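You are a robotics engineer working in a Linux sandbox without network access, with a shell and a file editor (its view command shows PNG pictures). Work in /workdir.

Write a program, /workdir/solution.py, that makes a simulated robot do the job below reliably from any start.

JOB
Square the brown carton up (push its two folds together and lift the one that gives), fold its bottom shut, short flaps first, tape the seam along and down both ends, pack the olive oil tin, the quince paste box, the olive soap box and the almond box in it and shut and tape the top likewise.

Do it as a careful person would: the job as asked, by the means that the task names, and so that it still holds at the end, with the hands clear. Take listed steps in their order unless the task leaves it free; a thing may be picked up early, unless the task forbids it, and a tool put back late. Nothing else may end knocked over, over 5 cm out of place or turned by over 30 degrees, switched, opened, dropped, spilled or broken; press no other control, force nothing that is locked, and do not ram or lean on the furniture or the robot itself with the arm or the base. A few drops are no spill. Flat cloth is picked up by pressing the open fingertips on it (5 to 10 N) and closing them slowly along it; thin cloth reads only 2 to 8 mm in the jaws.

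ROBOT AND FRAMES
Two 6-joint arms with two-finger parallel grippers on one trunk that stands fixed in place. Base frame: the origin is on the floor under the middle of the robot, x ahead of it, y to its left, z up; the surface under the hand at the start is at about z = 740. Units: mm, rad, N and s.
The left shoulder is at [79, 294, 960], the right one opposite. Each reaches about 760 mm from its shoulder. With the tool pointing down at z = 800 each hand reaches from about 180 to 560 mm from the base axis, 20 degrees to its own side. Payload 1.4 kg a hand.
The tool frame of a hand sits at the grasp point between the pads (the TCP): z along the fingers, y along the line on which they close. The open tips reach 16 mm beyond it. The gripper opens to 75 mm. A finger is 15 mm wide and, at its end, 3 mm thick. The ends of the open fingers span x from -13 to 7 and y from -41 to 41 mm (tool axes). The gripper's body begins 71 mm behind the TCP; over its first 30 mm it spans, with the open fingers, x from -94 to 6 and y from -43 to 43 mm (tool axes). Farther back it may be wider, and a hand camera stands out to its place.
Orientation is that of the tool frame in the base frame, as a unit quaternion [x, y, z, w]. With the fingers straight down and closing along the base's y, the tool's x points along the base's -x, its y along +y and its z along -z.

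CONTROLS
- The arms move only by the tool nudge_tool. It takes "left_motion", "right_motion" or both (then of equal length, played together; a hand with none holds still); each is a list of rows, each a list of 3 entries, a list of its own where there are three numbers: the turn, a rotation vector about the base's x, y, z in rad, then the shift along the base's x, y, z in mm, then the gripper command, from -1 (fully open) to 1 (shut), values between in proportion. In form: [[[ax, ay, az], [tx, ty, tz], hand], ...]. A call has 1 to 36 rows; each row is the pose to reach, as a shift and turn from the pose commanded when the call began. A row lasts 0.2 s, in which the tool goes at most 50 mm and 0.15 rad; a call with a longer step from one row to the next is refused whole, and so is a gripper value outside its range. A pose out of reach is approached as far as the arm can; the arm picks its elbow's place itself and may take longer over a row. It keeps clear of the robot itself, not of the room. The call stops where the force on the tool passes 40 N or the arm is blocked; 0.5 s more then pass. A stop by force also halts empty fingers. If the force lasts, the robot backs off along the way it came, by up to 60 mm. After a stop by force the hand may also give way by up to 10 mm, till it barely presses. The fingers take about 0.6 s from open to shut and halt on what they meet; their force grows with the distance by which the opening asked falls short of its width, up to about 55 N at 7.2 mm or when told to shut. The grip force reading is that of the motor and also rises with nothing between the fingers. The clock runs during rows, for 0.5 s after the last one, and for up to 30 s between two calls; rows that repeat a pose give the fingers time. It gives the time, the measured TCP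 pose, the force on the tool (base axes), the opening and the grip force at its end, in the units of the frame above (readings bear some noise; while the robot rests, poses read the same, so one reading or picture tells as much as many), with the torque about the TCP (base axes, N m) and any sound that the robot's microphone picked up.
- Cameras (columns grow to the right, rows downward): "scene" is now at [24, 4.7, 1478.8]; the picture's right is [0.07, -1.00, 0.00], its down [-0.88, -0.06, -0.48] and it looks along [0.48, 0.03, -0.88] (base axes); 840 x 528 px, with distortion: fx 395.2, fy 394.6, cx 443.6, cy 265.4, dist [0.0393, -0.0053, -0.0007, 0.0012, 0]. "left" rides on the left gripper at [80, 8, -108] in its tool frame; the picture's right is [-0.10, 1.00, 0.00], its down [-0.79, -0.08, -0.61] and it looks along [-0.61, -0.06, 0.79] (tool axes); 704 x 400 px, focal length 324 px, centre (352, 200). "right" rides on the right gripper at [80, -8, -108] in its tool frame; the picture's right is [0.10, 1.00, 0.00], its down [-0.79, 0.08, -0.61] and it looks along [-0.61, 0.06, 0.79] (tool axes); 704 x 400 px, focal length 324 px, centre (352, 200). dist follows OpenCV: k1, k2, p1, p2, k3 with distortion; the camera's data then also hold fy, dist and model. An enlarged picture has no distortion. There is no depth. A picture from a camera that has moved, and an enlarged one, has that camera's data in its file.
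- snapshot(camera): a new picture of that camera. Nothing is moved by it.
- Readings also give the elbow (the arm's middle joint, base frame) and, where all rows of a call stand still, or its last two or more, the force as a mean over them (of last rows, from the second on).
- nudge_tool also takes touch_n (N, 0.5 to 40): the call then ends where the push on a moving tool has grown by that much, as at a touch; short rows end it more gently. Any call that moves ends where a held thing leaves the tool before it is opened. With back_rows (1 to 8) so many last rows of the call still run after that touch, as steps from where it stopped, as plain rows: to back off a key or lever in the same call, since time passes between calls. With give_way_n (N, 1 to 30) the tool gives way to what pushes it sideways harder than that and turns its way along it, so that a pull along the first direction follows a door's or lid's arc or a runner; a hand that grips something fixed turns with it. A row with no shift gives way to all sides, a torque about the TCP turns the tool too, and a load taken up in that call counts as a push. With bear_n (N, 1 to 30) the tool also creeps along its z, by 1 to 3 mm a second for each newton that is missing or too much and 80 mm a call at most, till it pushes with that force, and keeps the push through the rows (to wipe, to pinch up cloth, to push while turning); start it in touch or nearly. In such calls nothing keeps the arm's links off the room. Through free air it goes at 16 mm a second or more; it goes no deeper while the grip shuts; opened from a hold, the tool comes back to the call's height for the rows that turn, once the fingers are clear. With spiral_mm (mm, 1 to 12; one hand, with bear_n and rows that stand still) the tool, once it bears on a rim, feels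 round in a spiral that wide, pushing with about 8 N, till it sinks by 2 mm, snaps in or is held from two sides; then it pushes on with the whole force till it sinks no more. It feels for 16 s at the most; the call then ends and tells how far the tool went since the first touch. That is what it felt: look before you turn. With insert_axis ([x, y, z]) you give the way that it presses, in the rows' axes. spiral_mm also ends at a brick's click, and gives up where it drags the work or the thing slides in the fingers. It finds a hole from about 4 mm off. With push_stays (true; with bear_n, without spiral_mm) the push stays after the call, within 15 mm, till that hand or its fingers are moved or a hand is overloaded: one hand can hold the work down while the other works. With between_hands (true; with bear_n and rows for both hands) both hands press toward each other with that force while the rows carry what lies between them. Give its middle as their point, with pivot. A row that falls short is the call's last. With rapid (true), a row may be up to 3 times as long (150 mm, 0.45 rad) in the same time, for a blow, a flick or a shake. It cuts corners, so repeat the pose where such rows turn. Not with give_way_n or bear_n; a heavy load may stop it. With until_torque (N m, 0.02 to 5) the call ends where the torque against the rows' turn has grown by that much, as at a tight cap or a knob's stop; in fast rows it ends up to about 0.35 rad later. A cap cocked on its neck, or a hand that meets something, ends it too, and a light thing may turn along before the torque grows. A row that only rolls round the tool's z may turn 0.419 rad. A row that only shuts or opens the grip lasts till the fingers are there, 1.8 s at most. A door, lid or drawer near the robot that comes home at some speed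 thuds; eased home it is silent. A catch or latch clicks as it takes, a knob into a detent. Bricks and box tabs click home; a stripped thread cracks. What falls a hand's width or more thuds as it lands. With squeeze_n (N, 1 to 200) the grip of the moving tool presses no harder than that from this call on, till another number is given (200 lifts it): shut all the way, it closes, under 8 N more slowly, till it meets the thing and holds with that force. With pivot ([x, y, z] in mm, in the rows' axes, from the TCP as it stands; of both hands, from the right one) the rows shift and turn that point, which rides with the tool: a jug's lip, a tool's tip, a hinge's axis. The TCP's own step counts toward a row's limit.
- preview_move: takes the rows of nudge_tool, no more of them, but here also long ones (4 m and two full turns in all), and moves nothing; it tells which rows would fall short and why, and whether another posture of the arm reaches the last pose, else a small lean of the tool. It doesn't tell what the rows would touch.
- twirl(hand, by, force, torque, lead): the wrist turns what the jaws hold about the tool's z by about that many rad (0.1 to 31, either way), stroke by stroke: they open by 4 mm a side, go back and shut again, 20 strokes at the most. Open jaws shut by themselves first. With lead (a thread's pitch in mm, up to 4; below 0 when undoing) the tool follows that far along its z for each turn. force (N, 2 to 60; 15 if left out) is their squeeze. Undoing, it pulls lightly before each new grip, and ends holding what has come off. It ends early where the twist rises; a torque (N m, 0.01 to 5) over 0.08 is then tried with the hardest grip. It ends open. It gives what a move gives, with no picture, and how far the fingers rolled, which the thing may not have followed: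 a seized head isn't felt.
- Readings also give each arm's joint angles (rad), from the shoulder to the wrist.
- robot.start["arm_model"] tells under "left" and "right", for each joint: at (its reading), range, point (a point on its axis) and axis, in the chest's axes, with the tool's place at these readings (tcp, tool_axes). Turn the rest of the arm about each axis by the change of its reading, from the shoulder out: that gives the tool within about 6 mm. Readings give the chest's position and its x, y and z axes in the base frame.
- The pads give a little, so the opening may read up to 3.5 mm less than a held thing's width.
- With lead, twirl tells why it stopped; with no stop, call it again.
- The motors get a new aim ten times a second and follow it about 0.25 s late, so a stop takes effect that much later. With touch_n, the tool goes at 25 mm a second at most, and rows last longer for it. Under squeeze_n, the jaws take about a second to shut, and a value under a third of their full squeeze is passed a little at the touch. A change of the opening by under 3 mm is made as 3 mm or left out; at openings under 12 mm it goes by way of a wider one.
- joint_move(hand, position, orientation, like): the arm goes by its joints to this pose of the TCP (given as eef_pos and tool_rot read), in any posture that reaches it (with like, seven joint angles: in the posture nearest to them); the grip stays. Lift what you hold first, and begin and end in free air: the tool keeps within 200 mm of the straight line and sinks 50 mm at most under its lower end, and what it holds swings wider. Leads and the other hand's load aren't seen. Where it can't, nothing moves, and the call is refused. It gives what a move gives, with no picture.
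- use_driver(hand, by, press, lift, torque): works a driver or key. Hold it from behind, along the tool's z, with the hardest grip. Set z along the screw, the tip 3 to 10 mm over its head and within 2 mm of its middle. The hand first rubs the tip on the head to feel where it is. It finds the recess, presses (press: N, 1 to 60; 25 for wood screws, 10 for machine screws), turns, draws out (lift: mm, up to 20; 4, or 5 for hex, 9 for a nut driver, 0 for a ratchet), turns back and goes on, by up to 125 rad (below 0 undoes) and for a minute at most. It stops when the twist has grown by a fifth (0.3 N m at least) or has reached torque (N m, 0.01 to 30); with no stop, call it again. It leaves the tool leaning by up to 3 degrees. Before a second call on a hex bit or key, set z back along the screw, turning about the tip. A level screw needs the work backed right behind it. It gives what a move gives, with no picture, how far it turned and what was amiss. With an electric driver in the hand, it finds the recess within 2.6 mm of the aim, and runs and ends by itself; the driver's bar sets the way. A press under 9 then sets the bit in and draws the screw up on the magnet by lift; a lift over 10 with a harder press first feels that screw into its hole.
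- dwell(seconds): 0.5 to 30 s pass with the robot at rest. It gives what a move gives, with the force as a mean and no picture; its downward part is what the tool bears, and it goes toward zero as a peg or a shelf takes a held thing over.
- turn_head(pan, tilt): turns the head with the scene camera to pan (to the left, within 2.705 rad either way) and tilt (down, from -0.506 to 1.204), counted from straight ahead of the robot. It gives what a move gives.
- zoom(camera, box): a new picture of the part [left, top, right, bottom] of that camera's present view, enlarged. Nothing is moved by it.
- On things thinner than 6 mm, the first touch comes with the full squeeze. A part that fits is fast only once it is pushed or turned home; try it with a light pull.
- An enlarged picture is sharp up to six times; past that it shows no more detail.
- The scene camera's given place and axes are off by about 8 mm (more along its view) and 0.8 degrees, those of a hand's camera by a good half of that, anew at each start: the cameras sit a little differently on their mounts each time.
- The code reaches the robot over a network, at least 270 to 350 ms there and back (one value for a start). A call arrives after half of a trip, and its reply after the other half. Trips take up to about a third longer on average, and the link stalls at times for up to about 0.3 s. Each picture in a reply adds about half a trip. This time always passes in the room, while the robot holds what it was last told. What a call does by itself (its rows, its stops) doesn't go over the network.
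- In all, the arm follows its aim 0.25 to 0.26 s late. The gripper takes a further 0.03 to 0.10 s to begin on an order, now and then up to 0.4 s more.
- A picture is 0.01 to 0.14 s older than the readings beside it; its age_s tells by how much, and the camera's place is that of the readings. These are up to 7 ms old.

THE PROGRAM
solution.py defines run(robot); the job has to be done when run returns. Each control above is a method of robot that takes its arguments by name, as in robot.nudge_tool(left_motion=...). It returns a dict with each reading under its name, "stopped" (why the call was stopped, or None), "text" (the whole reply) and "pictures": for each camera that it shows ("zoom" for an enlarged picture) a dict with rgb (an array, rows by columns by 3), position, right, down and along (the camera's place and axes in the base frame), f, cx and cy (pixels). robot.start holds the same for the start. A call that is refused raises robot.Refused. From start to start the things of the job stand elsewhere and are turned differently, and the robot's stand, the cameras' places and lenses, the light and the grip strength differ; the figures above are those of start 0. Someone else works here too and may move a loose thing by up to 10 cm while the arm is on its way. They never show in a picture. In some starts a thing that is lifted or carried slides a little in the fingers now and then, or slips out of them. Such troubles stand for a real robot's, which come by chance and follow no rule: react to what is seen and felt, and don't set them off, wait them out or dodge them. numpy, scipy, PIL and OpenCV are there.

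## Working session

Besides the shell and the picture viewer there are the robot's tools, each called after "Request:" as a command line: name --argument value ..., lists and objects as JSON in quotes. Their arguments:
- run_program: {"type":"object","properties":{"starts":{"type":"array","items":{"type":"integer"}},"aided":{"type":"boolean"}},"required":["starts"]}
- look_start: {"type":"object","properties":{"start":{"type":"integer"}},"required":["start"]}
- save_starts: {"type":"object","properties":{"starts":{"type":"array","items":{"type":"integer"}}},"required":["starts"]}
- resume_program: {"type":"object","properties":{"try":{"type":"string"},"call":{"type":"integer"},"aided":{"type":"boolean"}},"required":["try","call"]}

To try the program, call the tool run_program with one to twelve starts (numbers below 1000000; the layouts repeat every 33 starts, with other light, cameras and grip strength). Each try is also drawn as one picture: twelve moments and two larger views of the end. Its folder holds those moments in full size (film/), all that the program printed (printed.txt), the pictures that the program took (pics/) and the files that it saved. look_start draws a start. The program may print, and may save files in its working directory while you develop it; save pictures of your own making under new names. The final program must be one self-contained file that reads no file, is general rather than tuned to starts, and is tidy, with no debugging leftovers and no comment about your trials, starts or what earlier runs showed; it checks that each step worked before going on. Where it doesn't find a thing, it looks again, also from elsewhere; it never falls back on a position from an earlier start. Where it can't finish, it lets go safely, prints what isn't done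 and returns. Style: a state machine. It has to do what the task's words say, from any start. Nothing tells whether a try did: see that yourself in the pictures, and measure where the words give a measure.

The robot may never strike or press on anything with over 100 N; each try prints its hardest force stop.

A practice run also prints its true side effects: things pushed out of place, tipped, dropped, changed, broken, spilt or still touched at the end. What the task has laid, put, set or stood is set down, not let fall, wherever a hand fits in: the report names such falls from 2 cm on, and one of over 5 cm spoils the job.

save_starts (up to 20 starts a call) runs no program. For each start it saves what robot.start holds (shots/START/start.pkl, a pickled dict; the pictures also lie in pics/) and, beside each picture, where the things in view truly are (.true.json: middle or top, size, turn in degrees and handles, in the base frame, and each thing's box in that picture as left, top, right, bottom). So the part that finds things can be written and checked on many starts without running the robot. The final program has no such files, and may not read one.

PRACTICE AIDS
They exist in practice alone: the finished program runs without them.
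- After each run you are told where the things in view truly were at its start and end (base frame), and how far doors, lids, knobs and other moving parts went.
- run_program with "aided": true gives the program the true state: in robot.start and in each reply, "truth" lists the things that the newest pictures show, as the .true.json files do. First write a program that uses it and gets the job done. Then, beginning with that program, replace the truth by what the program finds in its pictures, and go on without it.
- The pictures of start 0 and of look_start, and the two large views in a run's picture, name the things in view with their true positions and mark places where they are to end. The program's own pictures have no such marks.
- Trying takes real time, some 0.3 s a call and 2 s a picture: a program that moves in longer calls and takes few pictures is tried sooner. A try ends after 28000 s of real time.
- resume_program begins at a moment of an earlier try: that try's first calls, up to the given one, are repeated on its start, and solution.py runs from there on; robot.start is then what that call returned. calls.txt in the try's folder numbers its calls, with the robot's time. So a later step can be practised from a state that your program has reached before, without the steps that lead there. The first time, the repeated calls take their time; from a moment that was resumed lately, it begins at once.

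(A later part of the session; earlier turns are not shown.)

```bash
cd /workdir && sed -n 1,330p src/f_moves.py
```

```text
# ---------------------------------------------------------------------------------------------- moving the goods

GRIP_DEPTH = 17.0
GRIP_TILT = 7.0
GOODS_SQUEEZE = 20


def grasp_pose(place, z):
    """The left hand with its fingertips at a height, closing across the place's x axis."""
    point = place.at(0, 0, z)
    heading = outward('left', point)
    return tips_at(point, upright('left', point, aim(heading + wrap(place.yaw - heading, 180), GRIP_TILT), spare=3))


def take(arms, good, place):
    """Takes a good from above, beginning over it, and lifts it."""
    z = TABLE + good.height - GRIP_DEPTH
    arms.move({'left': grasp_pose(place, z + 32)}, speed=100, hold=1)
    arms.move({'left': grasp_pose(place, z).moved(arms.lag('left'))}, speed=60, hold=1)
    arms.grip({'left': SHUT}, hold=5, squeeze=GOODS_SQUEEZE)
    check_held(arms, good)
    arms.move({'left': grasp_pose(place, z + 62)}, speed=100, hold=1)
    check_held(arms, good)


def check_held(arms, good):
    if abs(arms.gap('left') - good.width + 1) > 5:
        raise Trouble(f'the {good.name} is not between the fingers')


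def put_down(arms, good, place):
    z = TABLE + good.height - GRIP_DEPTH
    arms.travel({'left': grasp_pose(place, z + 62)}, lambda points: TABLE + good.height + 40, speed=150)
    check_held(arms, good)
    lag = arms.lag('left')
    arms.move({'left': [grasp_pose(place, z + rise).moved(lag) for rise in (10, -10)]}, speed=60, hold=1)
    arms.move({'left': grasp_pose(place, z).moved(lag * (1, 1, 0)).opened(OPEN)}, hold=3, squeeze_n=200)
    arms.move({'left': grasp_pose(place, z + 70)}, speed=100)


def drag_pose(hand, point):
    """The shut hand with its fingertips at a point, tilted so that the elbow stays bent and the pads' edges touch."""
    return tips_at(point, upright(hand, point, aim(outward(hand, point), 0) @ rot_z(15 * (hand == 'left')), 25, 12, 27), SHUT)


def drag(arms, tracks, force):
    """Presses the fingertips on a thing, beginning over it, and draws each hand along its track of points."""
    def poses(index, up=0.0, firm=0.0, pull=0.0):
        result = {}
        for hand, track in tracks.items():
            point, way = track[index] + Z * up, track[index] - track[index - 1]
            load = force * min(1, 560 / norm(point - SHOULDER[hand])) * (pull * way / max(norm(way), 1) - firm * Z)
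            result[hand] = loaded(hand, drag_pose(hand, point), (load, point))
        return result

    arms.move(poses(0, 18), speed=100, hold=1)
    arms.move({hand: [poses(0, -3)[hand].moved(arms.lag(hand)), poses(0, 0, 0.5)[hand]] for hand in tracks}, speed=60)
    arms.move(poses(0, 0, 1), speed=60, hold=1)
    ends = {hand: arms.pose(hand).tips + track[-1] - track[0] for hand, track in tracks.items()}
    path = [poses(index, 0, 1, 0.4) for index in range(1, len(next(iter(tracks.values()))))]
    arms.move({hand: [step[hand] for step in path] for hand in tracks}, speed=70, hold=1)
    for _ in range(2):
        short = {hand: (end - arms.pose(hand).tips) * (1, 1, 0) for hand, end in ends.items()}
        if max(map(norm, short.values())) > 5:
            arms.move({hand: arms.told[hand].moved(np.clip(short[hand], -25, 25)) for hand in tracks}, speed=50, hold=1)
    arms.move({hand: [poses(-1, up)[hand] for up in (0, 75)] for hand in tracks}, speed=100)


# Each good goes into the near (-1) or the far (1) row of the carton, onto a floor of this height.
STOWAGE = {TIN: (-1, 747), QUINCE: (1, 747), SOAP: (-1, 747 + TIN.height), ALMOND: (1, 747 + QUINCE.height)}


def stow_pose(good, carton, x, y, floor, lean=0.0):
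    point = carton.at(x, y, floor + good.height - GRIP_DEPTH)
    R = carton.R @ rot_y(-lean) @ aim(-90, GRIP_TILT)
    return tips_at(point, R if lean else upright('left', point, R))


def stow(arms, good, carton):
    """Brings the held good over the flaps and sets it down inside the carton."""
    row, floor = STOWAGE[good]
    x, lean = (42, 16.6) if row > 0 else (-35, -11)

    def pose(x, z, y=-24, lean=0.0):
        return stow_pose(good, carton, x, y, z, lean)

    start = carton.local(arms.told['left'].tips)
    arms.travel({'left': pose(np.clip(start[0], -100, 20), 930, max(start[1], 230))}, lambda points: TABLE + 80)
    arms.move({'left': [pose(0, 935, 100), pose(0, 935, -10)]}, speed=120, hold=1)
    check_held(arms, good)
    arms.move({'left': [pose(0, 880, -10), pose(0, 845, -15)]}, speed=100, hold=1)
    lag = arms.lag('left')
    down = [pose(10 * row, 830, lean=lean / 2), pose(x, max(802, floor + 22), lean=lean)]
    arms.move({'left': [p.moved(lag) for p in down]}, speed=60, hold=1)
    down = [pose(x, floor + 8, lean=lean), pose(x - 2 * row, floor - 8, lean=lean)]
    arms.move({'left': [p.moved(lag) for p in down]}, speed=40, hold=1)
    arms.move({'left': pose(x - 4 * row, floor + 4, lean=lean).opened(good.width + 9)}, hold=3, squeeze_n=200)
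    arms.move({'left': [pose(x - 8 * row, floor + 30, lean=lean * 0.9), pose(10 * row, max(floor + 50, 835), lean=lean / 3),
                        pose(0, 870, -10), pose(0, 925, -10), pose(0, 925, 200)]}, speed=100)


# ---------------------------------------------------------------------------------------------- opening the carton

class Squaring:
    """Opens the lying carton. Its place is that of the lower long wall, and the opening is 0 while it is flat."""

    def __init__(self, arms, carton, opening):
        self.arms, self.carton, self.opening, self.left = arms, carton, opening, carton.R @ Y
        self.folds = {'left': carton.at(0, 111, TABLE), 'right': carton.at(0, -261, TABLE)}
        self.hinge = carton.at(0, -114, TABLE + 4)

    def at_fold(self, hand, off=0.0, up=0.0, push=0.0, lift=0.0, lean=-40):
        """The shut hand at its fold on the table."""
        out = self.left * SIDE[hand]
        return pressing(hand, self.folds[hand] + out * off + Z * up, aim(self.carton.yaw, 0, lean * (hand == 'left')),
                        Z * lift - out * push, SHUT)

    def brace(self, force, lean=-40):
        return self.at_fold('left', push=force, lift=-3, lean=lean)

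    def bend(self, angle, firm=1, off=0):
        """The right hand at the raised fold."""
        R = aim(self.carton.yaw, ramp(angle, [30, 100], [0, 31.5]), -ramp(angle, [60, 120], [0, 28.6]))
        out, on = Z * sin(angle) - self.left * cos(angle), Z * cos(angle) + self.left * sin(angle)
        point = self.hinge + out * 152 + R[:, 2] * ramp(angle, [20, 90], [10, 16]) - R[:, 1] * (8 + off)
        force = on * ramp(angle, [90, 115], [1.5, 2.5]) - out * ramp(angle, [20, 50, 90, 115, 140], [10, 5, 3, 5, 3])
        return pressing('right', point, R, force * firm, SHUT)

    def beside(self, hand, up):
        return self.bend(self.opening, 0, 22).moved(Z * up) if hand == 'right' and self.opening else self.at_fold(hand, 14, up)

    def hover(self):
        return {hand: self.beside(hand, 75) for hand in SIDE}

    def run(self):
        self.arms.move({hand: self.beside(hand, 20) for hand in SIDE}, speed=100, hold=1)
        self.arms.move({hand: self.beside(hand, -9).moved(self.arms.lag(hand)) for hand in SIDE}, speed=50, hold=1)
        for hand in SIDE:
            self.folds[hand][2] = self.arms.pose(hand).tips[2]
        if not self.opening:
            self.lift_fold()
        self.bend_over()

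    def lift_fold(self):
        """Pushes the folds together and lifts the right one."""
        arms = self.arms
        arms.move({'left': self.brace(3), 'right': self.at_fold('right', push=3, lift=-1)}, speed=40, hold=1)
        arms.move({'left': self.brace(24), 'right': self.at_fold('right', push=24)}, speed=60, hold=1)
        self.hinge = self.carton.at(0, self.carton.local(arms.pose('right').tips)[1] + 144, TABLE + 4)
        arms.move({'right': self.at_fold('right', up=35, push=24, lift=2)}, speed=30, hold=1)
        arms.move({'left': self.brace(10), 'right': self.bend(22)}, speed=60)

    def bend_over(self):
        """Bends the walls past square, so that they stay open."""
        arms = self.arms
        for brace, angles, speed in (((5, -40), (30, 40, 50), 60), ((2, -63), (60, 70, 80, 90), 80), ((2, -63), (100, 110, 122), 80)):
            if path := [self.bend(angle) for angle in angles if angle > self.opening]:
                arms.move({'left': self.brace(*brace), 'right': path}, speed=speed)
        arms.move({'left': [arms.told['left'].moved(self.left * out + Z * up) for out, up in ((8, 25), (30, 60), (170, 100))]})
        arms.move({'right': [self.bend(angle) for angle in np.linspace(122, 142, 5)]}, speed=60, hold=2)
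        arms.move({'right': [self.bend(angle, 0) for angle in np.linspace(130, 70, 6)] + [self.bend(70, 0, 30)]}, speed=80)


def end_flap_pose(hand, carton, opening, back=0.0, up=0.0, tilt=70):
    """A hand before its short flap at the near end of the lying carton, as level as it can be."""
    point = carton.at(-99 - back, 111.5 * SIDE[hand] - 64 * cos(opening) / sin(opening), TABLE + 64 + up)
    point[0] = max(point[0], 337)
    while tilt > 50 and margin(hand, tips_at(point, aim(carton.yaw, tilt))) < 2.5:
        tilt -= 1
    return tips_at(point, aim(carton.yaw, tilt), 45)


def stand_up(arms, carton, opening, goal):
    """Takes the lying carton by its near short flaps and tips it onto its far end."""
    arms.move({hand: [end_flap_pose(hand, carton, opening, back, up) for back, up in ((55, 65), (45, 10), (0, 0))]
               for hand in SIDE}, speed=100, hold=1)
    arms.grip(dict.fromkeys(SIDE, SHUT), squeeze=8)
    check_pinched(arms, SIDE)
    first, last = carton.shifted(116, 0), goal.shifted(-90, -5)

    def pose(hand, tipped, tilt, lift=-2.0):
        edge = first.toward(last, min(tipped / 55, 1))
        point = edge.at(0, 0, TABLE + lift) + edge.R @ rot_y(tipped) @ vec(-218, 111.5 * SIDE[hand], 68)
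        return tips_at(point, aim(edge.yaw, tilt))

    level = {hand: np.degrees(np.arccos(-arms.told[hand].R[2, 2])) for hand in SIDE}
    arms.move({hand: [pose(hand, tipped, level[hand] - tipped, ramp(tipped, [0, 10, 45, 55], [5, 15, 15, -2]))
                      for tipped in np.linspace(0, 55, 8)] for hand in SIDE}, speed=100, turn=23, hold=1)
    for hand in SIDE:
        arms.move({hand: [arms.told[hand].opened(20)] * 3 + [pose(hand, 55, 52), pose(hand, 55, 52).opened(SHUT)]}, hold=4)
    arms.move({hand: [pose(hand, tipped, 107 - tipped) for tipped in np.linspace(55, 90, 5)] for hand in SIDE},
              speed=80, hold=1)
    arms.grip(dict.fromkeys(SIDE, 45))
    arms.move({hand: [Pose(arms.told[hand].p + goal.R @ shift, aim(goal.yaw, tilt))
                      for shift, tilt in (((-25, 0, 70), 32), ((-40, 70 * side, 75), 40))] for hand, side in SIDE.items()},
              speed=80)


def check_pinched(arms, hands):
    if not all(1.2 < arms.gap(hand) < 9 for hand in hands):
        raise Trouble('the fingers missed a flap')


# ---------------------------------------------------------------------------------------------- moving the carton

def clamp_pose(hand, carton, x, z, gap=0.0, force=0.0, lift=0.0, back=0.0):
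    """The shut hand at its end wall of the carton, or a gap off it and drawn back."""
    side, k = SIDE[hand], ramp(carton.yaw, [15, 53], [0, 1])
    if hand == 'left':
        R, away = aim(-80 - 40 * k, 60), vec(0, 0.2, 0.7)
    else:
        R, away = aim(55 - 25 * k - 0.15 * k * back, 60, 17 * k - 0.1 * k * back), vec(-0.8 * k, 0.2 * k - 0.2, 0.8 - 0.35 * k)
    R = carton.R @ R
    pose = Pose(carton.at(*(vec(x, side * (HALF_LONG + gap), z) + away * back)) - R @ (-6, 0, TIP), R, SHUT)
    return loaded(hand, pose, (carton.R @ (0, -side * force, lift), pose.tips))


class Clamp:
    """Holds the carton between the fingertips of both hands, by its end walls."""

    def __init__(self, arms, x, z, force):
        self.arms, self.x, self.z, self.force = arms, x, z, force
        self.lags = dict.fromkeys(SIDE, np.zeros(3))

    def pose(self, hand, carton, up=0.0, **options):
        return clamp_pose(hand, carton, self.x, self.z + up, **options).moved(self.lags[hand])

    def hover(self, carton):
        return {hand: self.pose(hand, carton, gap=25, back=90) for hand in SIDE}

    def close(self, carton):
        self.arms.move({hand: [self.pose(hand, carton, gap=18, back=15), self.pose(hand, carton, gap=10)]
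                        for hand in SIDE}, speed=100, hold=1)
        self.lags = {hand: self.arms.lag(hand) for hand in SIDE}
        self.arms.move({hand: [self.pose(hand, carton), self.pose(hand, carton, force=self.force)] for hand in SIDE},
                       speed=60, hold=1)
        self.check()

    def tips(self):
        return [pose.p + pose.R @ (-6, 0, TIP) for pose in map(self.arms.pose, SIDE)]

    def check(self):
        left, right = self.tips()
        if not 190 < norm(left - right) < 260:
            raise Trouble('the carton is not between the hands')

    def felt(self):
        left, right = self.tips()
        return np.append((left + right)[:2] / 2, bearing(left - right))

    def open(self, carton, up=0.0):
        self.arms.move({hand: [self.pose(hand, carton, up), self.pose(hand, carton, up, gap=20),
                               self.pose(hand, carton, up, gap=25, back=90)] for hand in SIDE}, speed=80)

    def slide(self, start, goal):
        """Moves the carton, and makes up for what the soft arms fall short by."""
        self.close(start)
        first, lead, done = self.felt(), np.zeros(3), 0.0

        def pose(hand, share):
            carton = start.toward(goal, share)
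            twist = -carton.R @ X * SIDE[hand] * HALF_LONG * np.radians(lead[2])
            return self.pose(hand, carton, 12, force=self.force, lift=1).moved(np.append(lead[:2], 0) + twist)

        for share in (0.35, 0.7, 1, 1, 1):
            self.arms.move({hand: [pose(hand, s) for s in np.linspace(done, share, 3)] for hand in SIDE},
                           speed=60, turn=17, hold=1)
            self.check()
            short, done = first + (np.array(goal) - start) * share - self.felt(), share
            if share == 1 and norm(short[:2]) < 4 and abs(short[2]) < 1.5:
                break
            lead = np.clip(lead + short * (0.8, 0.8, 1.2), (-35, -35, -17), (35, 35, 17))
        self.arms.move({hand: self.pose(hand, goal, -4, force=self.force) for hand in SIDE}, speed=60, hold=1)
        self.open(goal)

    def tumble(self, start, goal, high, end):
        """Lifts the carton by its near side, so that it swings over between the fingertips, and sets it down."""
        self.close(start)
        self.arms.move({hand: [self.pose(hand, start.toward(goal, share), (high - self.z) * share, force=self.force, lift=0.5)
                               for share in (0.25, 0.5, 0.75, 1)] for hand in SIDE}, speed=60, turn=23, hold=2)
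        self.check()
        self.arms.move({hand: self.pose(hand, goal, end - 8 - self.z, force=self.force) for hand in SIDE}, speed=50, hold=1)
        self.open(goal, end - self.z)


# ---------------------------------------------------------------------------------------------- folding

class Top:
    """Poses over the upper end of the standing carton, in its axes and from the height of its long hinges."""

    def __init__(self, carton, z):
        self.carton, self.z = carton, z

    def at(self, x, y, z):
        return self.carton.at(x, y, self.z + z)

    def press(self, hand, point, R, force=(0, 0, 0), gap=SHUT):
        return pressing(hand, self.at(*point), self.carton.R @ R, self.carton.R @ force, gap)

    @staticmethod
    def on_flap(hinge, inward, angle, radius, off=0.0):
        """A point on a flap's outer face, or off it, and the direction out of that face."""
        out = Z * sin(angle) - inward * cos(angle)
        return hinge + (Z * cos(angle) + inward * sin(angle)) * radius + out * (4 + off), out

    def short_flap(self, hand, angle, force=0.0, off=0.0, radius=None):
        inward = -Y * SIDE[hand]
        point, out = self.on_flap(-112 * inward - 3.5 * Z, inward, angle, radius or ramp(angle, [90, 150], [56, 46]), off)
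        heading = -90 if hand == 'left' else ramp(angle, [0, 90], [55, 65])
        return self.press(hand, point, aim(heading, ramp(angle, [0, 45, 90, 150], [52, 43, 32, 18])), -out * force)

    def fork(self, hand, angle, force=0.0, off=0.0, up=0.0, gap=40):
        """The open hand astride its short flap, with the pad of the outer finger on it."""
        inward, R = -Y * SIDE[hand], aim(0, 15, -32 * SIDE[hand])
        point, out = self.on_flap(-112 * inward - 3.5 * Z - 4 * SIDE[hand] * X, inward, angle, 56, off - 2)
        return self.press(hand, point + Z * up - R[:, 1] * SIDE[hand] * gap / 2, R, -out * force, gap)

    def pinch(self, angle, gap, down=0.0, brace=0.0, back=0.0):
        """The left hand with the far flap between its fingers."""
        point, _ = self.on_flap(vec(77, 85 + back, 0), -X, angle, 34, -4)
        return self.press('left', point, rot_y(-angle) @ aim(-90, 76), (-brace, -0.08 * down, -down), gap)

    def towing(self, angle, gap, back=0.0):
        """The left hand at a long flap: over the near one while it is upright, else at the far one's end."""
        if angle:
            return self.pinch(angle, gap, back=back)
        return self.press('left', (-77, 0.3 * back, 45 + back), aim(-90, 25), gap=gap)
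```

```bash
cd /workdir && sed -n 330,640p src/f_moves.py
```

```text
    def prod(self, y, z, force=0.0):
        """The right hand over the right short flap."""
        return self.press('right', (-20, y, z), aim(80, 55), -Z * force)

    def near_flap(self, angle, force=0.0, off=0.0, y=55, radius=48, down=0.0):
        point, out = self.on_flap(vec(-77, y, 0), X, angle, radius, off)
        return self.press('right', point, aim(0, ramp(angle, [0, 90], [55, 48])), -out * force - Z * down)

    def astride(self, z=4.0, down=15.5, brace=0.0, y=40, gap=32):
        """The left hand with a finger on each long flap."""
        return self.press('left', (0, y, z), aim(-90, 30), (0, -brace, -down), gap)

    def beside_seam(self, z=4.0, down=13.0, x=24, y=10, heading=-146, tilt=60):
        """The shut left hand on the far flap, out of the tape gun's way."""
        return self.press('left', (x, y, z), aim(heading, tilt), -Z * down)


def tow(arms, top, angle, goal):
    """Draws the upright carton to a place by a flap, and makes up for what the soft arm falls short by."""
    start = top.carton
    arms.move({'left': top.towing(angle, 36)}, speed=80, hold=1)
    arms.grip({'left': SHUT}, hold=4)
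    check_pinched(arms, ['left'])
    first = arms.pose('left')
    last = Pose(goal.at(*start.local(first.p)), goal.R @ start.R.T @ first.R)
    arms.move({'left': [Top(start.toward(goal, share), top.z).towing(angle, SHUT) for share in np.linspace(0.2, 1, 5)]},
              speed=70, turn=20, hold=1)
    for _ in range(2):
        now, told = arms.pose('left'), arms.told['left']
        short, turn = (last.p - now.p) * (1, 1, 0), np.degrees(rotvec(last.R @ now.R.T)[2])
        if norm(short) > 4 or abs(turn) > 1.5:
            arms.move({'left': Pose(told.p + np.clip(short, -25, 25), rot_z(np.clip(turn, -8, 8)) @ told.R)},
                      speed=50, turn=15, hold=1)
    there = Top(goal, top.z)
    arms.move({'left': there.towing(angle, 36)}, hold=3)
    arms.move({'left': there.towing(angle, 36, back=65)}, speed=100)


def start_short(arms, top):
    """Bends the short flaps half in with the pads. On the smooth fingertips the open sleeve would slip and collapse."""
    arms.move({hand: top.fork(hand, 0, off=10) for hand in SIDE}, speed=80, hold=1)
    arms.move({hand: [top.fork(hand, angle, min(angle / 2, 6.5)) for angle in np.linspace(0, 70, 8)] for hand in SIDE},
              speed=80, hold=2)
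    arms.move({hand: [top.fork(hand, 35), top.fork(hand, 15, off=10), top.fork(hand, 0, off=25, up=45)] for hand in SIDE},
              speed=100)


def fold_short(arms, top, limits):
    """Folds the short flaps in, beyond shut, so that they stay down."""
    def pose(hand, angle, firm):
        angle = min(angle, limits[hand])
        return top.short_flap(hand, angle, firm * ramp(angle, [0, 15, 50, 90, 150], [0, 6, 5, 4, 6]))

    most = max(limits.values())
    arms.move({hand: [pose(hand, angle, 1) for angle in np.linspace(0, most, 12)] for hand in SIDE}, speed=80, hold=15)
    arms.move({hand: [pose(hand, angle, 0) for angle in np.linspace(most, 90, 4)] + [top.short_flap(hand, 70, 0, 70, 30)]
               for hand in SIDE}, speed=100)


def fold_long(arms, top):
    """Rolls the far flap down with the left hand and pushes the near one over with the right, creasing both."""
    arms.move({'left': top.pinch(0, 50), 'right': top.prod(-62, 20)}, speed=80, hold=1)
    arms.grip({'left': SHUT}, hold=4, squeeze=40)
    check_pinched(arms, ['left'])
    arms.move({'left': top.pinch(0, SHUT, 7), 'right': top.prod(-62, -12, 2)}, speed=80, hold=1)
    arms.move({'left': [top.pinch(angle, SHUT, 7) for angle in np.linspace(12, 84, 7)] + [top.pinch(84, SHUT, 8)]},
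              speed=80, turn=29, hold=1)
    arms.move({'right': [top.prod(-70, 60), top.near_flap(0, 0, 0, -60, 140), top.near_flap(0, 0, 50, -20, 130),
                         top.near_flap(0, 0, 35, 20, 70), top.near_flap(0, 0, 25)]}, hold=1)
    stages = ((0, 0, 0), (5, 4, 3), (10, 8, 7), (15, 12, 10), (20, 15, 10), (35, 11, 7), (50, 8, 5), (65, 6, 3))
    arms.move({'left': [top.pinch(84, SHUT, 8, brace) for _, _, brace in stages],
               'right': [top.near_flap(angle, force) for angle, force, _ in stages]}, speed=60, hold=10)
    arms.move({'left': [top.pinch(angle, SHUT, down) for angle, down in ((84, 6), (60, 4), (46, 1))],
               'right': top.near_flap(65, down=6)}, speed=100, hold=1)
    arms.move({'left': top.pinch(46, 30)}, hold=3, squeeze_n=200)
    arms.move({'left': top.pinch(46, 30, back=60), 'right': top.near_flap(90, y=40, down=10)}, hold=8)
    arms.move({'right': [top.near_flap(90), top.near_flap(60, off=5), top.near_flap(45, off=55)]}, speed=100)


# ---------------------------------------------------------------------------------------------- taping

GUN_GRIP, GUN_GRIP_AXES = vec(187, 38, 5), rot_y(-15) @ rot_z(180)
GUN_WEIGHT, GUN_MIDDLE = 4.3, vec(130, 45, 0)


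class TapeGun:
    """The tape gun in the right hand."""

    def __init__(self, arms):
        self.arms, self.grip = arms, GUN_GRIP

    def pose(self, roller, G, force=np.zeros(3), carried=1.0):
        pose = Pose(roller + G @ self.grip, G @ GUN_GRIP_AXES)
        return loaded('right', pose, (force, roller), (Z * GUN_WEIGHT * carried, roller + G @ GUN_MIDDLE))

    def over(self, top, y, z, slope, push=0.0, up=0.0):
        """The roller in the plane of the seam, and the handle at a slope."""
        R = top.carton.R
        return self.pose(top.at(-2, y, z), R @ rot_x(slope) @ np.roll(np.eye(3), 1, 0), R @ vec(0, push, up))

    def felt(self):
        """The roller's place and the gun's axes by the arm's readings."""
        pose = self.arms.pose('right')
        G = pose.R @ GUN_GRIP_AXES.T
        return pose.p - G @ self.grip, G

    def solids(self):
        roller, G = self.felt()
        return [roller + points @ G.T for points in (ROLL, BAND)]

    def correct(self, roller):
        """Takes in where the roller truly is."""
        felt, G = self.felt()
        self.grip = self.grip - G.T @ (roller - felt)

    def at_handle(self, place, up=0.0, twist=None):
        """The hand at the handle of the lying gun."""
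        roller, G = lying_gun(place)
        skew, tilt = twist or self.twist(place)
        return Pose(roller + G @ self.grip + Z * (up + tilt / 4), rot_z(skew) @ G @ rot_x(tilt) @ GUN_GRIP_AXES)

    def twist(self, place):
        """By how much the hand must be askew to the handle, and tilted about it, for the arm to get there."""
        twists = sorted(product(range(0, 46, 3), range(0, 37, 3)), key=lambda twist: twist[0] + 1.5 * twist[1])
        return next((twist for twist in twists
                     if all(margin('right', self.at_handle(place, up, twist)) > 3 for up in (0, 60))), (0, 36))

    def over_handle(self, place):
        return self.at_handle(place, 80).opened(OPEN - 0.6 * self.twist(place)[1])

    def lying(self, place, up, carried=1.0):
        pose = self.at_handle(place, up)
        return loaded('right', pose, (Z * GUN_WEIGHT * carried, pose.p + lying_gun(place)[1] @ (GUN_MIDDLE - self.grip)))

    def take(self, place):
        self.arms.move({'right': self.at_handle(place, 30)}, speed=100, hold=1)
        self.arms.move({'right': self.at_handle(place).moved(self.arms.lag('right'))}, speed=60, hold=1)
        self.arms.grip({'right': SHUT}, hold=4)
        self.check()
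        self.arms.move({'right': self.lying(place, 100)}, speed=100, hold=1)
        self.check()

    def held(self):
        return self.arms.told['right'].gap == SHUT and 17 < self.arms.gap('right') < 34

    def check(self):
        if not self.held():
            raise Trouble('the tape gun is not between the fingers')

    def unbend(self):
        """Forgets the corrections, except for how far the handle has slid through the fingers."""
        self.grip = GUN_GRIP + X * np.clip(self.grip[0] - GUN_GRIP[0] - 5, 0, 70)

    def berth(self, home):
        """The place near `home`, swung round the roll as little as need be, at which the arm can lay the gun."""
        nearer = home.shifted(0, -min(2 * self.twist(home)[1], 22))
        for swing in range(0, 50, 2):
            place = nearer.shifted(100, -55, swing).shifted(-100, 55)
            if self.twist(place)[0] == 0:
                break
        return place

    def lay(self, place, home):
        """Lays the gun down, and swings its handle back toward where it was."""
        arms, tilt = self.arms, self.twist(place)[1]
        arms.move({'right': [self.lying(place, tilt + 10), self.lying(place, tilt - 6, 0)]}, speed=80, hold=1)
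        arms.move({'right': self.at_handle(place).opened(42)}, speed=40, hold=2)
        arms.grip({'right': OPEN - 0.6 * tilt}, hold=2)
        if place.yaw - home.yaw > 14:
            swung = place.shifted(100, -55, home.yaw - place.yaw).shifted(-100, 55)
            arms.move({'right': [self.at_handle(place, 6), self.at_handle(swung.shifted(0, -18), 6)]}, speed=50, hold=1)
            place = swung
        arms.move({'right': [self.at_handle(place, 15), self.at_handle(place, 90)]}, speed=100)
        self.grip = GUN_GRIP


class Taping:
    """Lays a strip over the carton. The roller hops round the edges, since under a push it would shoot past them."""

    ON_TOP, ON_WALL = 17.0, 127.5

    def __init__(self, gun, top, eye, push):
        self.gun, self.arms, self.top, self.push = gun, gun.arms, top, push
        self.sight = gun.felt()[0] - eye

    def run(self):
        """Tells whether the strip went from end to end in one piece."""
        self.hold_flaps()
        self.arms.heard()
        try:
            self.up_right_end(self.feel_right_end())
            self.onto_flaps()
            self.along_seam()
            return self.down_left_end()
        finally:
            self.leave()

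    def at(self, *place):
        return self.gun.over(self.top, *place)

    def roller(self):
        return self.top.carton.local(self.gun.felt()[0]) - Z * self.top.z

    def move(self, *poses, **left):
        self.arms.move({'right': poses, **left}, speed=50, hold=1)

    def settle(self, y, z, slope):
        """Takes the free roller to a point, and tells by how much the command had to lead it."""
        lead = np.zeros(3)
        for _ in range(3):
            self.move(self.at(y, z, slope).moved(lead))
            short = vec(-2, y, z) - self.roller()
            if norm(short) < 5:
                break
            lead += self.top.carton.R @ np.clip(0.8 * short, -12, 12)
        return lead

    def hold_flaps(self):
        steps = [self.top.astride(z, down, gap=OPEN) for z, down in ((50, 0), (8, 6), (4, 14))]
        self.arms.move({'left': steps}, speed=80, hold=1)
        self.arms.move({'left': self.top.astride()}, hold=3)

    def feel_right_end(self):
        """Touches the wall, which tells where along the line of sight the roller is."""
        at, wall = self.at, -self.ON_WALL
        self.arms.move({'right': [at(-158, 20, 86), at(-152, -40, 88)]}, speed=80)
        lead = self.settle(wall - 14, -48, 88) * (0.5, 0.5, 1)
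        self.move(at(wall, -48, 88).moved(lead), at(wall, -48, 88, 3.5).moved(lead), left=self.top.astride(brace=2))
        beyond = np.clip(self.roller()[1] - wall - 4, -12, 28)
        self.gun.correct(self.gun.felt()[0] - self.sight / (self.sight @ self.top.carton.R)[1] * beyond)
        return lead

    def up_right_end(self, lead):
        at, wall, push = self.at, -self.ON_WALL, self.push
        self.move(at(wall, -56, 88, 3.5).moved(lead), at(wall, -56, 88, push).moved(lead))
        self.move(at(wall, -26, 88, push, 1.5).moved(lead))
        _, y, z = self.roller()
        if y > wall + 50 or 'rip' not in self.arms.heard():
            raise Trouble('the tape did not take on the right end')
        self.move(at(wall, -30 - z, 88, push - 0.5, 1.5).moved(lead))
        self.top = Top(self.top.carton.shifted(0, max(0, self.roller()[1] - wall - 8)), self.top.z)
        self.move(at(wall - 4, -28 - z, 88).moved(lead), at(wall - 4, 34, 86), left=self.top.astride())

    def onto_flaps(self):
        for y in (-99, -88):
            lead = self.settle(y, 31, 84)
            self.move(self.at(y, 14, 82, 0.6, -6.5).moved(lead))
            if self.roller()[2] > self.ON_TOP - 14:
                break
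        else:
            raise Trouble('the roller did not get onto the flaps')
        self.move(self.at(-65, 14, 80, 1, -9))
        if 'snap' in self.arms.heard():
            raise Trouble('the tape tore at the right edge')

    def along_seam(self):
        """Rolls on while the left hand makes way."""
        at, top = self.at, self.top
        way = [top.astride(down=0), top.astride(20, 0, y=85), top.astride(40, 0, y=115),
               top.beside_seam(45, 0, 90, 70, -140), top.beside_seam(45, 0, 100, 30, -148, 62)]
        self.arms.move({'right': at(-65, 14, 80, 1, -11), 'left': way}, speed=120, hold=1)
        self.move(at(10, 14, 60, 1.5, -11), at(70, 14, 46, 2, -11))
        self.gun.correct(self.gun.felt()[0] + Z * np.clip(self.ON_TOP - self.roller()[2], -15, 15))
        self.arms.move({'left': [top.beside_seam(35, 0, 40), top.beside_seam(10, 0), top.beside_seam()]}, speed=100, hold=1)
        self.move(at(95, 15, 40, 1, -7), at(110, 15, 38, 1, -5), at(122, 14, 35, 0, -2))

    def down_left_end(self):
        """Presses the tape down the wall and tilts the gun till its blade cuts."""
        at, wall = self.at, self.ON_WALL + 4
        self.move(at(wall + 13, 12, 34))
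        lead = self.settle(wall + 10, -9, 34) * (0.5, 0.5, 1)
        whole = 'snap' not in self.arms.heard()
        for push in self.push + np.arange(3):
            self.move(at(wall, -9, 34, -push).moved(lead))
            if sounds := self.arms.heard():
                break
        self.move(at(wall, -30, 35, -push, -1.5).moved(lead))
        whole &= sounds == {'rip'} and 'snap' not in self.arms.heard()
        self.move(at(wall, -58, 36, -push, -1).moved(lead))
        self.arms.heard()
        for slope in (46, 52, 58):
            self.move(at(wall, -60, slope, -push).moved(lead))
            if 'snap' in self.arms.heard():
                return whole
        self.move(at(150, -56, 52), at(160, 0, 52), at(155, 55, 55))
        return whole

    def leave(self):
        """Lifts the gun and the left hand off the carton, from wherever they are."""
        arms, (_, y, z) = self.arms, self.roller()
        slope = bearing((self.gun.felt()[1][:, 0] @ self.top.carton.R)[1:])
        if y < 0:
            y -= 25
            arms.move({'right': [self.at(y, z, slope), self.at(y - 15, 75, 86)]}, speed=80, hold=1)
        elif z < 0:
            y = max(y + 10, 150)
            self.move(self.at(y, z, slope))
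        left = arms.pose('left').opened(None)
        arms.move({'left': [left.moved(Z * 15), left.moved(self.top.carton.R @ (65 * (y > 0), 0, 60))]}, speed=100)
        if y > 0:
            arms.move({'right': [self.at(y + 10, max(z, 40), 70), self.at(100, 100, 80), self.at(-100, 100, 85)]}, speed=120)
```

```bash
cd /workdir && cat src/e_plan.py src/z_dev.py; tail -60 solution.py
```

```text
# ---------------------------------------------------------------------------------------------- making room

PACKING = Place(420, 12, 0)


class Patch(NamedTuple):
    """A rectangle on the table, or an array of them."""
    x: np.ndarray
    y: np.ndarray
    yaw: np.ndarray
    half_x: np.ndarray
    half_y: np.ndarray

    def extent(self, heading):
        return self.half_x * abs(cos(heading - self.yaw)) + self.half_y * abs(sin(heading - self.yaw))

    def gap(self, other):
        headings = (self.yaw, self.yaw + 90, other.yaw, other.yaw + 90)
        return np.max(np.broadcast_arrays(*(abs((other.x - self.x) * cos(h) + (other.y - self.y) * sin(h))
                                            - self.extent(h) - other.extent(h) for h in headings)), 0)

    def clear_of(self, others, room):
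        return np.all([self.gap(other) > room for other in others], 0)


def good_patch(good, place):
    return Patch(*place, good.length / 2 + 2, good.width / 2)


def flat_patch(place):
    return Patch(*place, 126, 187)


def left_reach(place):
    return np.hypot(place.x - SHOULDER['left'][0], place.y - SHOULDER['left'][1])


class Shift(NamedTuple):
    """One good is to be carried or, where the fingers can't take it, dragged to a place."""
    good: Good
    goal: Place
    carried: bool


class Parking:
    """Plans how the goods get out of the way of the work, to where the left hand can take them for packing.

    Its tests take a place or an array of places, and some millimetres to spare.
    """

    def __init__(self, corner, work, carton, tall):
        self.corner, self.carton, self.tall = corner, carton, tall
        self.work_area = [Patch(500, -320, 0, 500, 500), Patch(work.x - 5, work.y, 0, 105, 295)] if work else []
        self.rng = np.random.default_rng(0)
        self.shifts, self.expected = [], {}

    def parked(self, good, place, spare=0):
        return good_patch(good, place).clear_of(self.work_area, spare)

    def graspable(self, good, place, others, spare=0):
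        reach = left_reach(place)
        return ((reach > 230 + spare) & (reach < 510 - spare) & Patch(*place, 36, 48).clear_of(others, spare)
                & Patch(*place, 105, 70).clear_of(self.tall, spare))

    def packable(self, good, place, others, spare=0):
        carton = Patch(*PACKING, HALF_WIDE, HALF_LONG + 5)
        return self.graspable(good, place, others, spare) & Patch(*place, 105, 70).clear_of([carton], spare)

    def rim(self, good, place):
        """How far the middle half of a good is from the table's edges."""
        patch = good_patch(good, place)
        return np.minimum(place.x - self.corner[0] - patch.extent(0) / 2, self.corner[1] - place.y - patch.extent(90) / 2)

    def draggable(self, good, start, goal, others):
        way = np.degrees(np.arctan2(goal.y - start.y, goal.x - start.x))
        patch = good_patch(good, start)
        length = np.hypot(goal.x - start.x, goal.y - start.y) + patch.extent(way)
        lane = Patch(start.x + cos(way) * length / 2, start.y + sin(way) * length / 2, way, length / 2,
                     np.maximum(patch.extent(way + 90), good_patch(good, goal).extent(way + 90)))
        return lane.clear_of(others + [self.carton], 2) & (left_reach(goal) > 260) & (left_reach(goal) < 680)

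    @staticmethod
    def others(good, places):
        return [good_patch(other, place) for other, place in places.items() if other != good]

    def some_shift(self, good, places, count=400):
        """A shift of a good to a place that is picked by chance among the useful ones."""
        start, others = places[good], self.others(good, places)
        carried = bool(self.graspable(good, start, others)) and self.rng.random() < 0.85
        x, y = self.rng.uniform(self.corner[0], 700, count), self.rng.uniform(-50, self.corner[1], count)
        swing = np.degrees(np.arctan2(y - SHOULDER['left'][1], x - SHOULDER['left'][0])) - outward('left', start.xy)
        goals = Place(x, y, self.rng.choice([90, 90, 90, 0, 45, 135], count) if carried else start.yaw + swing)
        spare = 6 if carried else 14
        graspable = self.graspable(good, goals, others, spare)
        rim = self.rim(good, goals)
        possible = ((rim > 18) & good_patch(good, goals).clear_of(others + [self.carton], 6 + spare)
                    & (graspable if carried else self.draggable(good, start, goals, others)))
        worth = (2 * self.parked(good, goals, spare) + 0.8 * graspable + 0.4 * self.packable(good, goals, others, spare)
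                 + self.rng.uniform(0, 0.5) * rise(rim, 20, 70) + self.rng.normal(0, 0.002, 2) @ np.array(goals[:2]))
        if not possible.any():
            return None
        best = np.argmax(np.where(possible, worth, -np.inf))
        return Shift(good, Place(*(float(values[best]) for values in goals)), carried)

    def unready(self, places, spare=0):
        """The goods that are in the way, or the next one to be packed if it can't be taken."""
        first = next(good for good in GOODS if good in places)
        return ([good for good, place in places.items() if not self.parked(good, place, spare)]
                or [first][:not self.packable(first, places[first], self.others(first, places), spare)])

    def later_shifts(self, places):
        places, count = dict(places), 0
        for good in [good for good in GOODS if good in places]:
            count += not self.packable(good, places[good], self.others(good, places), 3)
            del places[good]
        return count

    def plan(self, places, tries=150):
        """The shortest series of shifts that was found."""
        best, lowest = None, np.inf
        for attempt in range(8 * tries):
            now, shifts, cost = dict(places), [], 0.0
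            while (unready := self.unready(now, 5)) and cost + len(unready) < min(lowest, 14):
                choice = unready if self.rng.random() < 0.85 else list(now)
                shift = self.some_shift(choice[self.rng.integers(len(choice))], now)
                if shift:
                    cost += ((1 if shift.carried else 1.2) + norm(shift.goal.xy - now[shift.good].xy) / 2000
                             + 0.5 * rise(self.rim(shift.good, shift.goal), 60, 20))
                    now[shift.good] = shift.goal
                    shifts.append(shift)
                elif self.rng.random() < 0.2:
                    break
            if not unready and (cost := cost + 1.2 * self.later_shifts(now)) < lowest:
                best, lowest = shifts, cost
            if best is not None and attempt >= tries:
                return best
        raise Trouble('there is no room to put the goods aside')

    def next_shift(self, places):
        """What to do next, or None if all is ready. A plan is kept as long as the goods lie as it expects."""
        if not self.unready(places):
            return None
        if not (self.shifts and all(place.near(self.expected[good], 10, 12) for good, place in places.items())):
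            self.shifts, self.expected = self.plan(places), dict(places)
        shift = self.shifts.pop(0)
        self.expected[shift.good] = shift.goal
        return shift


def flat_route(start, goal, far, right):
    """Places that lead the flat carton toward a goal, with its edges kept short of `far` and left of `right`."""
    goal = goal._replace(yaw=start.yaw + np.clip(goal.yaw - start.yaw, -48, 48))
    route = [start.toward(goal, share) for share in np.linspace(0.15, 1, 7)]
    return [Place(min(place.x, far - flat_patch(place).extent(0)), max(place.y, right + flat_patch(place).extent(90)),
                  place.yaw) for place in route]


import sys, builtins, pickle, json, io, traceback
np.set_printoptions(suppress=True,precision=1,linewidth=200)
def print(*a):
    with open('log.txt','a') as f: builtins.print(*a,file=f)
class Spy:
    def __init__(s,robot): s._r=robot; s.start=robot.start; s.Refused=robot.Refused; s.n=0; s.truth={}; s.tag=''; s.t=0; s.job=None; s.all={}
    def __getattr__(s,name):
        f=getattr(s._r,name)
        def call(**k):
            s.n+=1; r=f(**k); s.t=r.get('t',s.t)
            if name in('snapshot','zoom'):
                tr=r.get('truth',[]); tr=tr if isinstance(tr,list) else tr.get('things',[])
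                s.truth={t['name']:t for t in tr}; s.all.update(s.truth); j=s.job
                with open('shots.jsonl','a') as o: o.write(json.dumps(dict(n=s.n,tag=s.tag,end=j.end.name,mount=j.eyes.mount.tolist(),white=None if j.eyes.white is None else j.eyes.white.tolist(),truth=s.truth,carton=j.carton and list(map(float,j.carton)),poses={h:[j.arms.pose(h).p.tolist(),j.arms.pose(h).R.tolist()] for h in SIDE}))+'\n')
            elif name!='turn_head':
                ex=[l[:110] if 'reach' not in l else l[:260] for l in r['text'].split('\n') if l and not l.startswith(('stops so','t:','left_','right_','chest','head pan','left joints','right joints'))]
                if ex: print('   >>',s.n,*ex)
            return r
        return call
class P_(pickle.Pickler):
    def persistent_id(s,o):
        if isinstance(o,Spy): return 'spy'
        if isinstance(o,type) and globals().get(o.__name__) is o and o.__module__==__name__: return o.__name__
        if o is BOTTOM: return 'BOTTOM'
        if o is TOP: return 'TOP'
def true_carton(T):
    f=T.get('brown carton')
    if not f: return None
    p=Place(*f['centre'][:2],wrap(f['yaw']+90)); z=f['centre'][2]
    w=rot_z(p.yaw)@X; p=p._replace(yaw=wrap(p.yaw,180))
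    if z<760: return Place(p.x,p.y,wrap(f['yaw']+90)) if abs(f['tilt'])<45 and 'flat' in T else p
    if z>880: return p
    return p.shifted(76.7 if z>840 else -76.7,0)
def flaps(T): return ' '.join(''.join(w[0] for w in n.split()[2:])+f"={t['now']:.0f}" for n,t in sorted(T.items()) if 'now' in t and 'carton' in n)
class Dev(Job):
    same=0
    def step(s,state):
        spy=s.arms.robot; spy.tag=state
        with open(f'state_{spy.n}.pkl','wb') as f: P_(f).dump((state,s.__dict__,spy.all))
        print(f'[{spy.n} t{spy.t:.0f}]',state)
        if STOP and STOP==state+(':'+s.end.name)*(':' in STOP) and spy.n>RESUME[1]: s.rest(); s.eyes.close_up(np.concatenate(placed(s.carton,s.shape))); print('   ',true_carton(spy.truth),flaps(spy.truth)); return None
        s.same=s.same+1 if getattr(s,'prev',0)==(state,len(s.goods)) else 0; s.prev=state,len(s.goods)
        if s.same>(12 if state=='clear' else 5): raise ValueError('loop')
        if s.resumed: state,s.resumed=s.resumed,None; return state
        return super().step(state)
    def let_go(s):
        super().let_go(); s.troubles=getattr(s,'troubles',0)+1
        if s.troubles>=TROUBLES: s.eyes.view(); raise ValueError('troubles')
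    def search(s,name,finder,least,around=None):
        def f(v):
            r=finder(v); s.grade=r[0]
            if r[0]<=least: print('    low grade',name,round(r[0],2),r[1] and vec(*r[1]))
            return r
        return super().search(name,f,least,around)
    def cmp(s,name,est,tr,extra='',always=True,per=180):
        if tr is None: print('   ',name,vec(*est),'no truth'); return est
        e=vec(est.x-tr.x,est.y-tr.y,wrap(est.yaw-tr.yaw,per)); bad=norm(e[:2])>8 or abs(e[2])>5
        if always or bad: print('   ',name,vec(*tr).round(),'err',e,f'g{s.grade:.2f}',extra,'BAD'*bool(bad))
        return tr if FIX and (norm(e[:2])>10 or abs(e[2])>8) else est
    def see_flat(s):
        super().see_flat(); t=s.arms.robot.truth.get('brown carton')
        s.carton=s.cmp('flat',s.carton,t and Place(*t['centre'][:2],t['yaw']).shifted(75,0,90),per=360)
    def see_good(s,g,view=None):
        s.grade=0; super().see_good(g,view); t=s.arms.robot.truth.get(g.name)
        if t: s.goods[g]=s.cmp(g.name,s.goods[g],Place(*t['centre'][:2],t['yaw']),f"tilt{t['tilt']}",False)
    def see_carton(s,*a):
        v=super().see_carton(*a); T=s.arms.robot.truth; s.carton=s.cmp('carton',s.carton,true_carton(T),f"{v if len(v) else ''} t{T.get('brown carton',{}).get('tilt')} {flaps(T)}"); return v
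    def on_its_side(s,o):
        v=super().on_its_side(o); T=s.arms.robot.truth; print('    side' if v else '    not side',vec(*s.carton).round(),f'g{s.grade:.2f}',T.get('brown carton',{}).get('centre'),true_carton(T) and vec(*true_carton(T)).round()); return v
    def see_gun(s):
        super().see_gun(); t=s.arms.robot.truth.get('green tape gun')
        s.cmp('gun',s.gun_place.shifted(141,-51,-180),t and Place(*t['centre'][:2],t['yaw']),f"tilt{t and t['tilt']}")
    def shift_good(s,sh):
        print('    shift',sh.good.name,'carry' if sh.carried else 'drag',vec(*s.goods[sh.good]).round(),vec(*sh.goal).round()); super().shift_good(sh)
    def approach(s,*a,**k):
        r=super().approach(*a,**k)
        if not r: print('    moved!',s.arms.robot.n)
        return r
    def true_roller(s):
        r,G=s.gun.felt(); g=s.arms.robot.truth.get('green tape gun')
        if not g: return None
        psi=bearing(G[:,2])+90; t=rot_z(psi)@X; d=vec(*g['handles'][0])-g['centre']; al=bearing((d@t,d[2]))+8.7
        G2=rot(t,90-g['tilt'])@rot_z(psi-90)@rot_x(al)@np.roll(np.eye(3),1,0); true=vec(*g['centre'])-G2@vec(137,55,0)
        print('    roller off',(true-r)@s.carton.R,'slope',round(al),'tilt',g['tilt']); return true
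    def see_roller(s):
        r=super().see_roller(); t=s.true_roller()
        if r is None: print('    no roller')
        elif t is not None:
            e=r-t; ray=unit(t-s.eyes.last.eye); print('    roller err',e@s.carton.R,'across',(e-ray*(e@ray))@s.carton.R)
        return r
def run(robot):
    spy=Spy(robot)
    if RESUME[0]:
        class U(pickle.Unpickler):
            def persistent_load(s,k): return spy if k=='spy' else globals()[k]
        state,d,spy.all=U(open(f'{RESUME[0]}/state_{RESUME[1]}.pkl','rb')).load(); job=Dev.__new__(Dev); job.__dict__={**Job(spy).__dict__,**d}; job.resumed=RESUME[2] or state; job.arms.__dict__.pop('heard',0); job.arms.sounds=set(); job.gun.grip=job.gun.grip if job.gun.held() else GUN_GRIP; spy.n=RESUME[1]
    else: job=Dev(spy); job.resumed=None
    spy.job=job
    try: job.run()
    except Exception: print(traceback.format_exc()[-(600,60)[isinstance(sys.exc_info()[1],ValueError)]:])
                    rows[hand].append(reachable(hand, Pose(start.p + (goal.p - start.p) * share, R, gap)))
                last[hand] = goal.opened(gap)
        return {hand: poses + poses[-1:] * hold for hand, poses in rows.items()}

    def grip(self, gaps, hold=3, squeeze=200):
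        self.move({hand: self.told[hand].opened(gap) for hand, gap in gaps.items()}, hold=hold, squeeze_n=squeeze)

    def anchor(self, hand):
        """Makes the command known again after a stop; the hand must be in free air."""
        if hand in self.adrift:
            pose = self.told[hand]
            self.reply = self.robot.joint_move(hand=hand, position=pose.p.tolist(),
                                               orientation=Rotation.from_matrix(pose.R).as_quat().tolist())
            self.adrift.discard(hand)

    def travel(self, goals, height, speed=200, turn=41, hold=1, **options):
        """Takes the hands to their goals by way of the joints, lifted over `height` (a function of points)."""
        self.move({hand: self._arch(hand, goal, height) for hand, goal in goals.items()}, speed, turn, hold, **options)

    def _arch(self, hand, goal, height, steps=12):
        start = self.told[hand]
        q0, q1 = (inverse(hand, reachable(hand, pose))[0] for pose in (start, goal))
        gap = start.gap if goal.gap is None else goal.gap
        poses = [forward(hand, q0 + (q1 - q0) * share)[0].opened(gap) for share in np.linspace(0, 1, steps + 1)]
        lifts = vec(*(max(0, np.max(height(points) - points[:, 2])) for points in map(hull, poses)))
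        lifts[[0, -1]] = 0
        index = np.arange(steps + 1)
        for k in np.flatnonzero(lifts):
            lifts = np.maximum(lifts, ramp(index, [0, k, steps], [0, lifts[k], 0]))
        return [pose.moved(Z * lift) for pose, lift in zip(poses[1:], lifts[1:])]


def rest_pose(hand, heading):
    """A pose to the side, from which the arm hides nothing of the table."""
    heading *= SIDE[hand]
    return Pose(SHOULDER[hand] + rot_z(heading) @ vec(330, 0, 50), aim(heading, 25), SHUT)


REST = {'left': rest_pose('left', 40), 'right': rest_pose('right', 50)}
np.set_printoptions(suppress=True,precision=1)
def run(robot):
    a=Arms(robot)
    def box():
        r=robot.snapshot(camera='scene'); t=r['truth']; t=t if isinstance(t,list) else t['things']
        return next((vec(*x['centre']) for x in t if x['name']=='olive oil tin'),None)
    H=lambda p: np.full(len(p),TABLE+70)
    a.travel(dict(REST),H); b=box(); sign=1; home=b.copy()
    for tilt,roll,gap in ((45,70,0),(52,70,0),(45,112,0),(52,112,0),(52,90,0),(45,15,0),(55,0,20),(55,12,70),(55,25,70),(55,40,55),(55,-25,70)):
        h=outward('left',b); R=aim(h,tilt)@rot_z(roll); top=b+Z*19
        off=R[:,1]*gap/2*np.sign(R[2,1])*(abs(roll)>1)
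        way=rot_z(h)@Y*30; way*=-1 if way@(b-home)>0 else 1
        def p(pt,f=0,pull=0): return loaded('left',tips_at(pt-off,R,gap),(-Z*f+pull*f*unit(way),pt))
        try:
            a.travel({'left':p(top+Z*25)},H); a.move({'left':p(top+Z*15)},hold=1); lag=a.lag('left')
            a.move({'left':[p(top-Z*3).moved(lag),p(top,5)]},speed=50,hold=1); t0=a.pose('left').tips
            a.move({'left':[p(top+way*.6,5,.2)]},speed=40,hold=1); t1=a.pose('left').tips
            a.move({'left':[p(top+way*.6),p(top+way*.6+Z*70)]},speed=80)
        except Trouble as e: print(e); a.move({'left':a.told['left'].moved(Z*80)})
        a.travel({'left':REST['left']},H); a.anchor('left'); c=box()
        print(tilt,roll,gap,'z',round(t0[2]+off[2]-top[2]),'tips',t1-t0,'box',c-b); b=c
```

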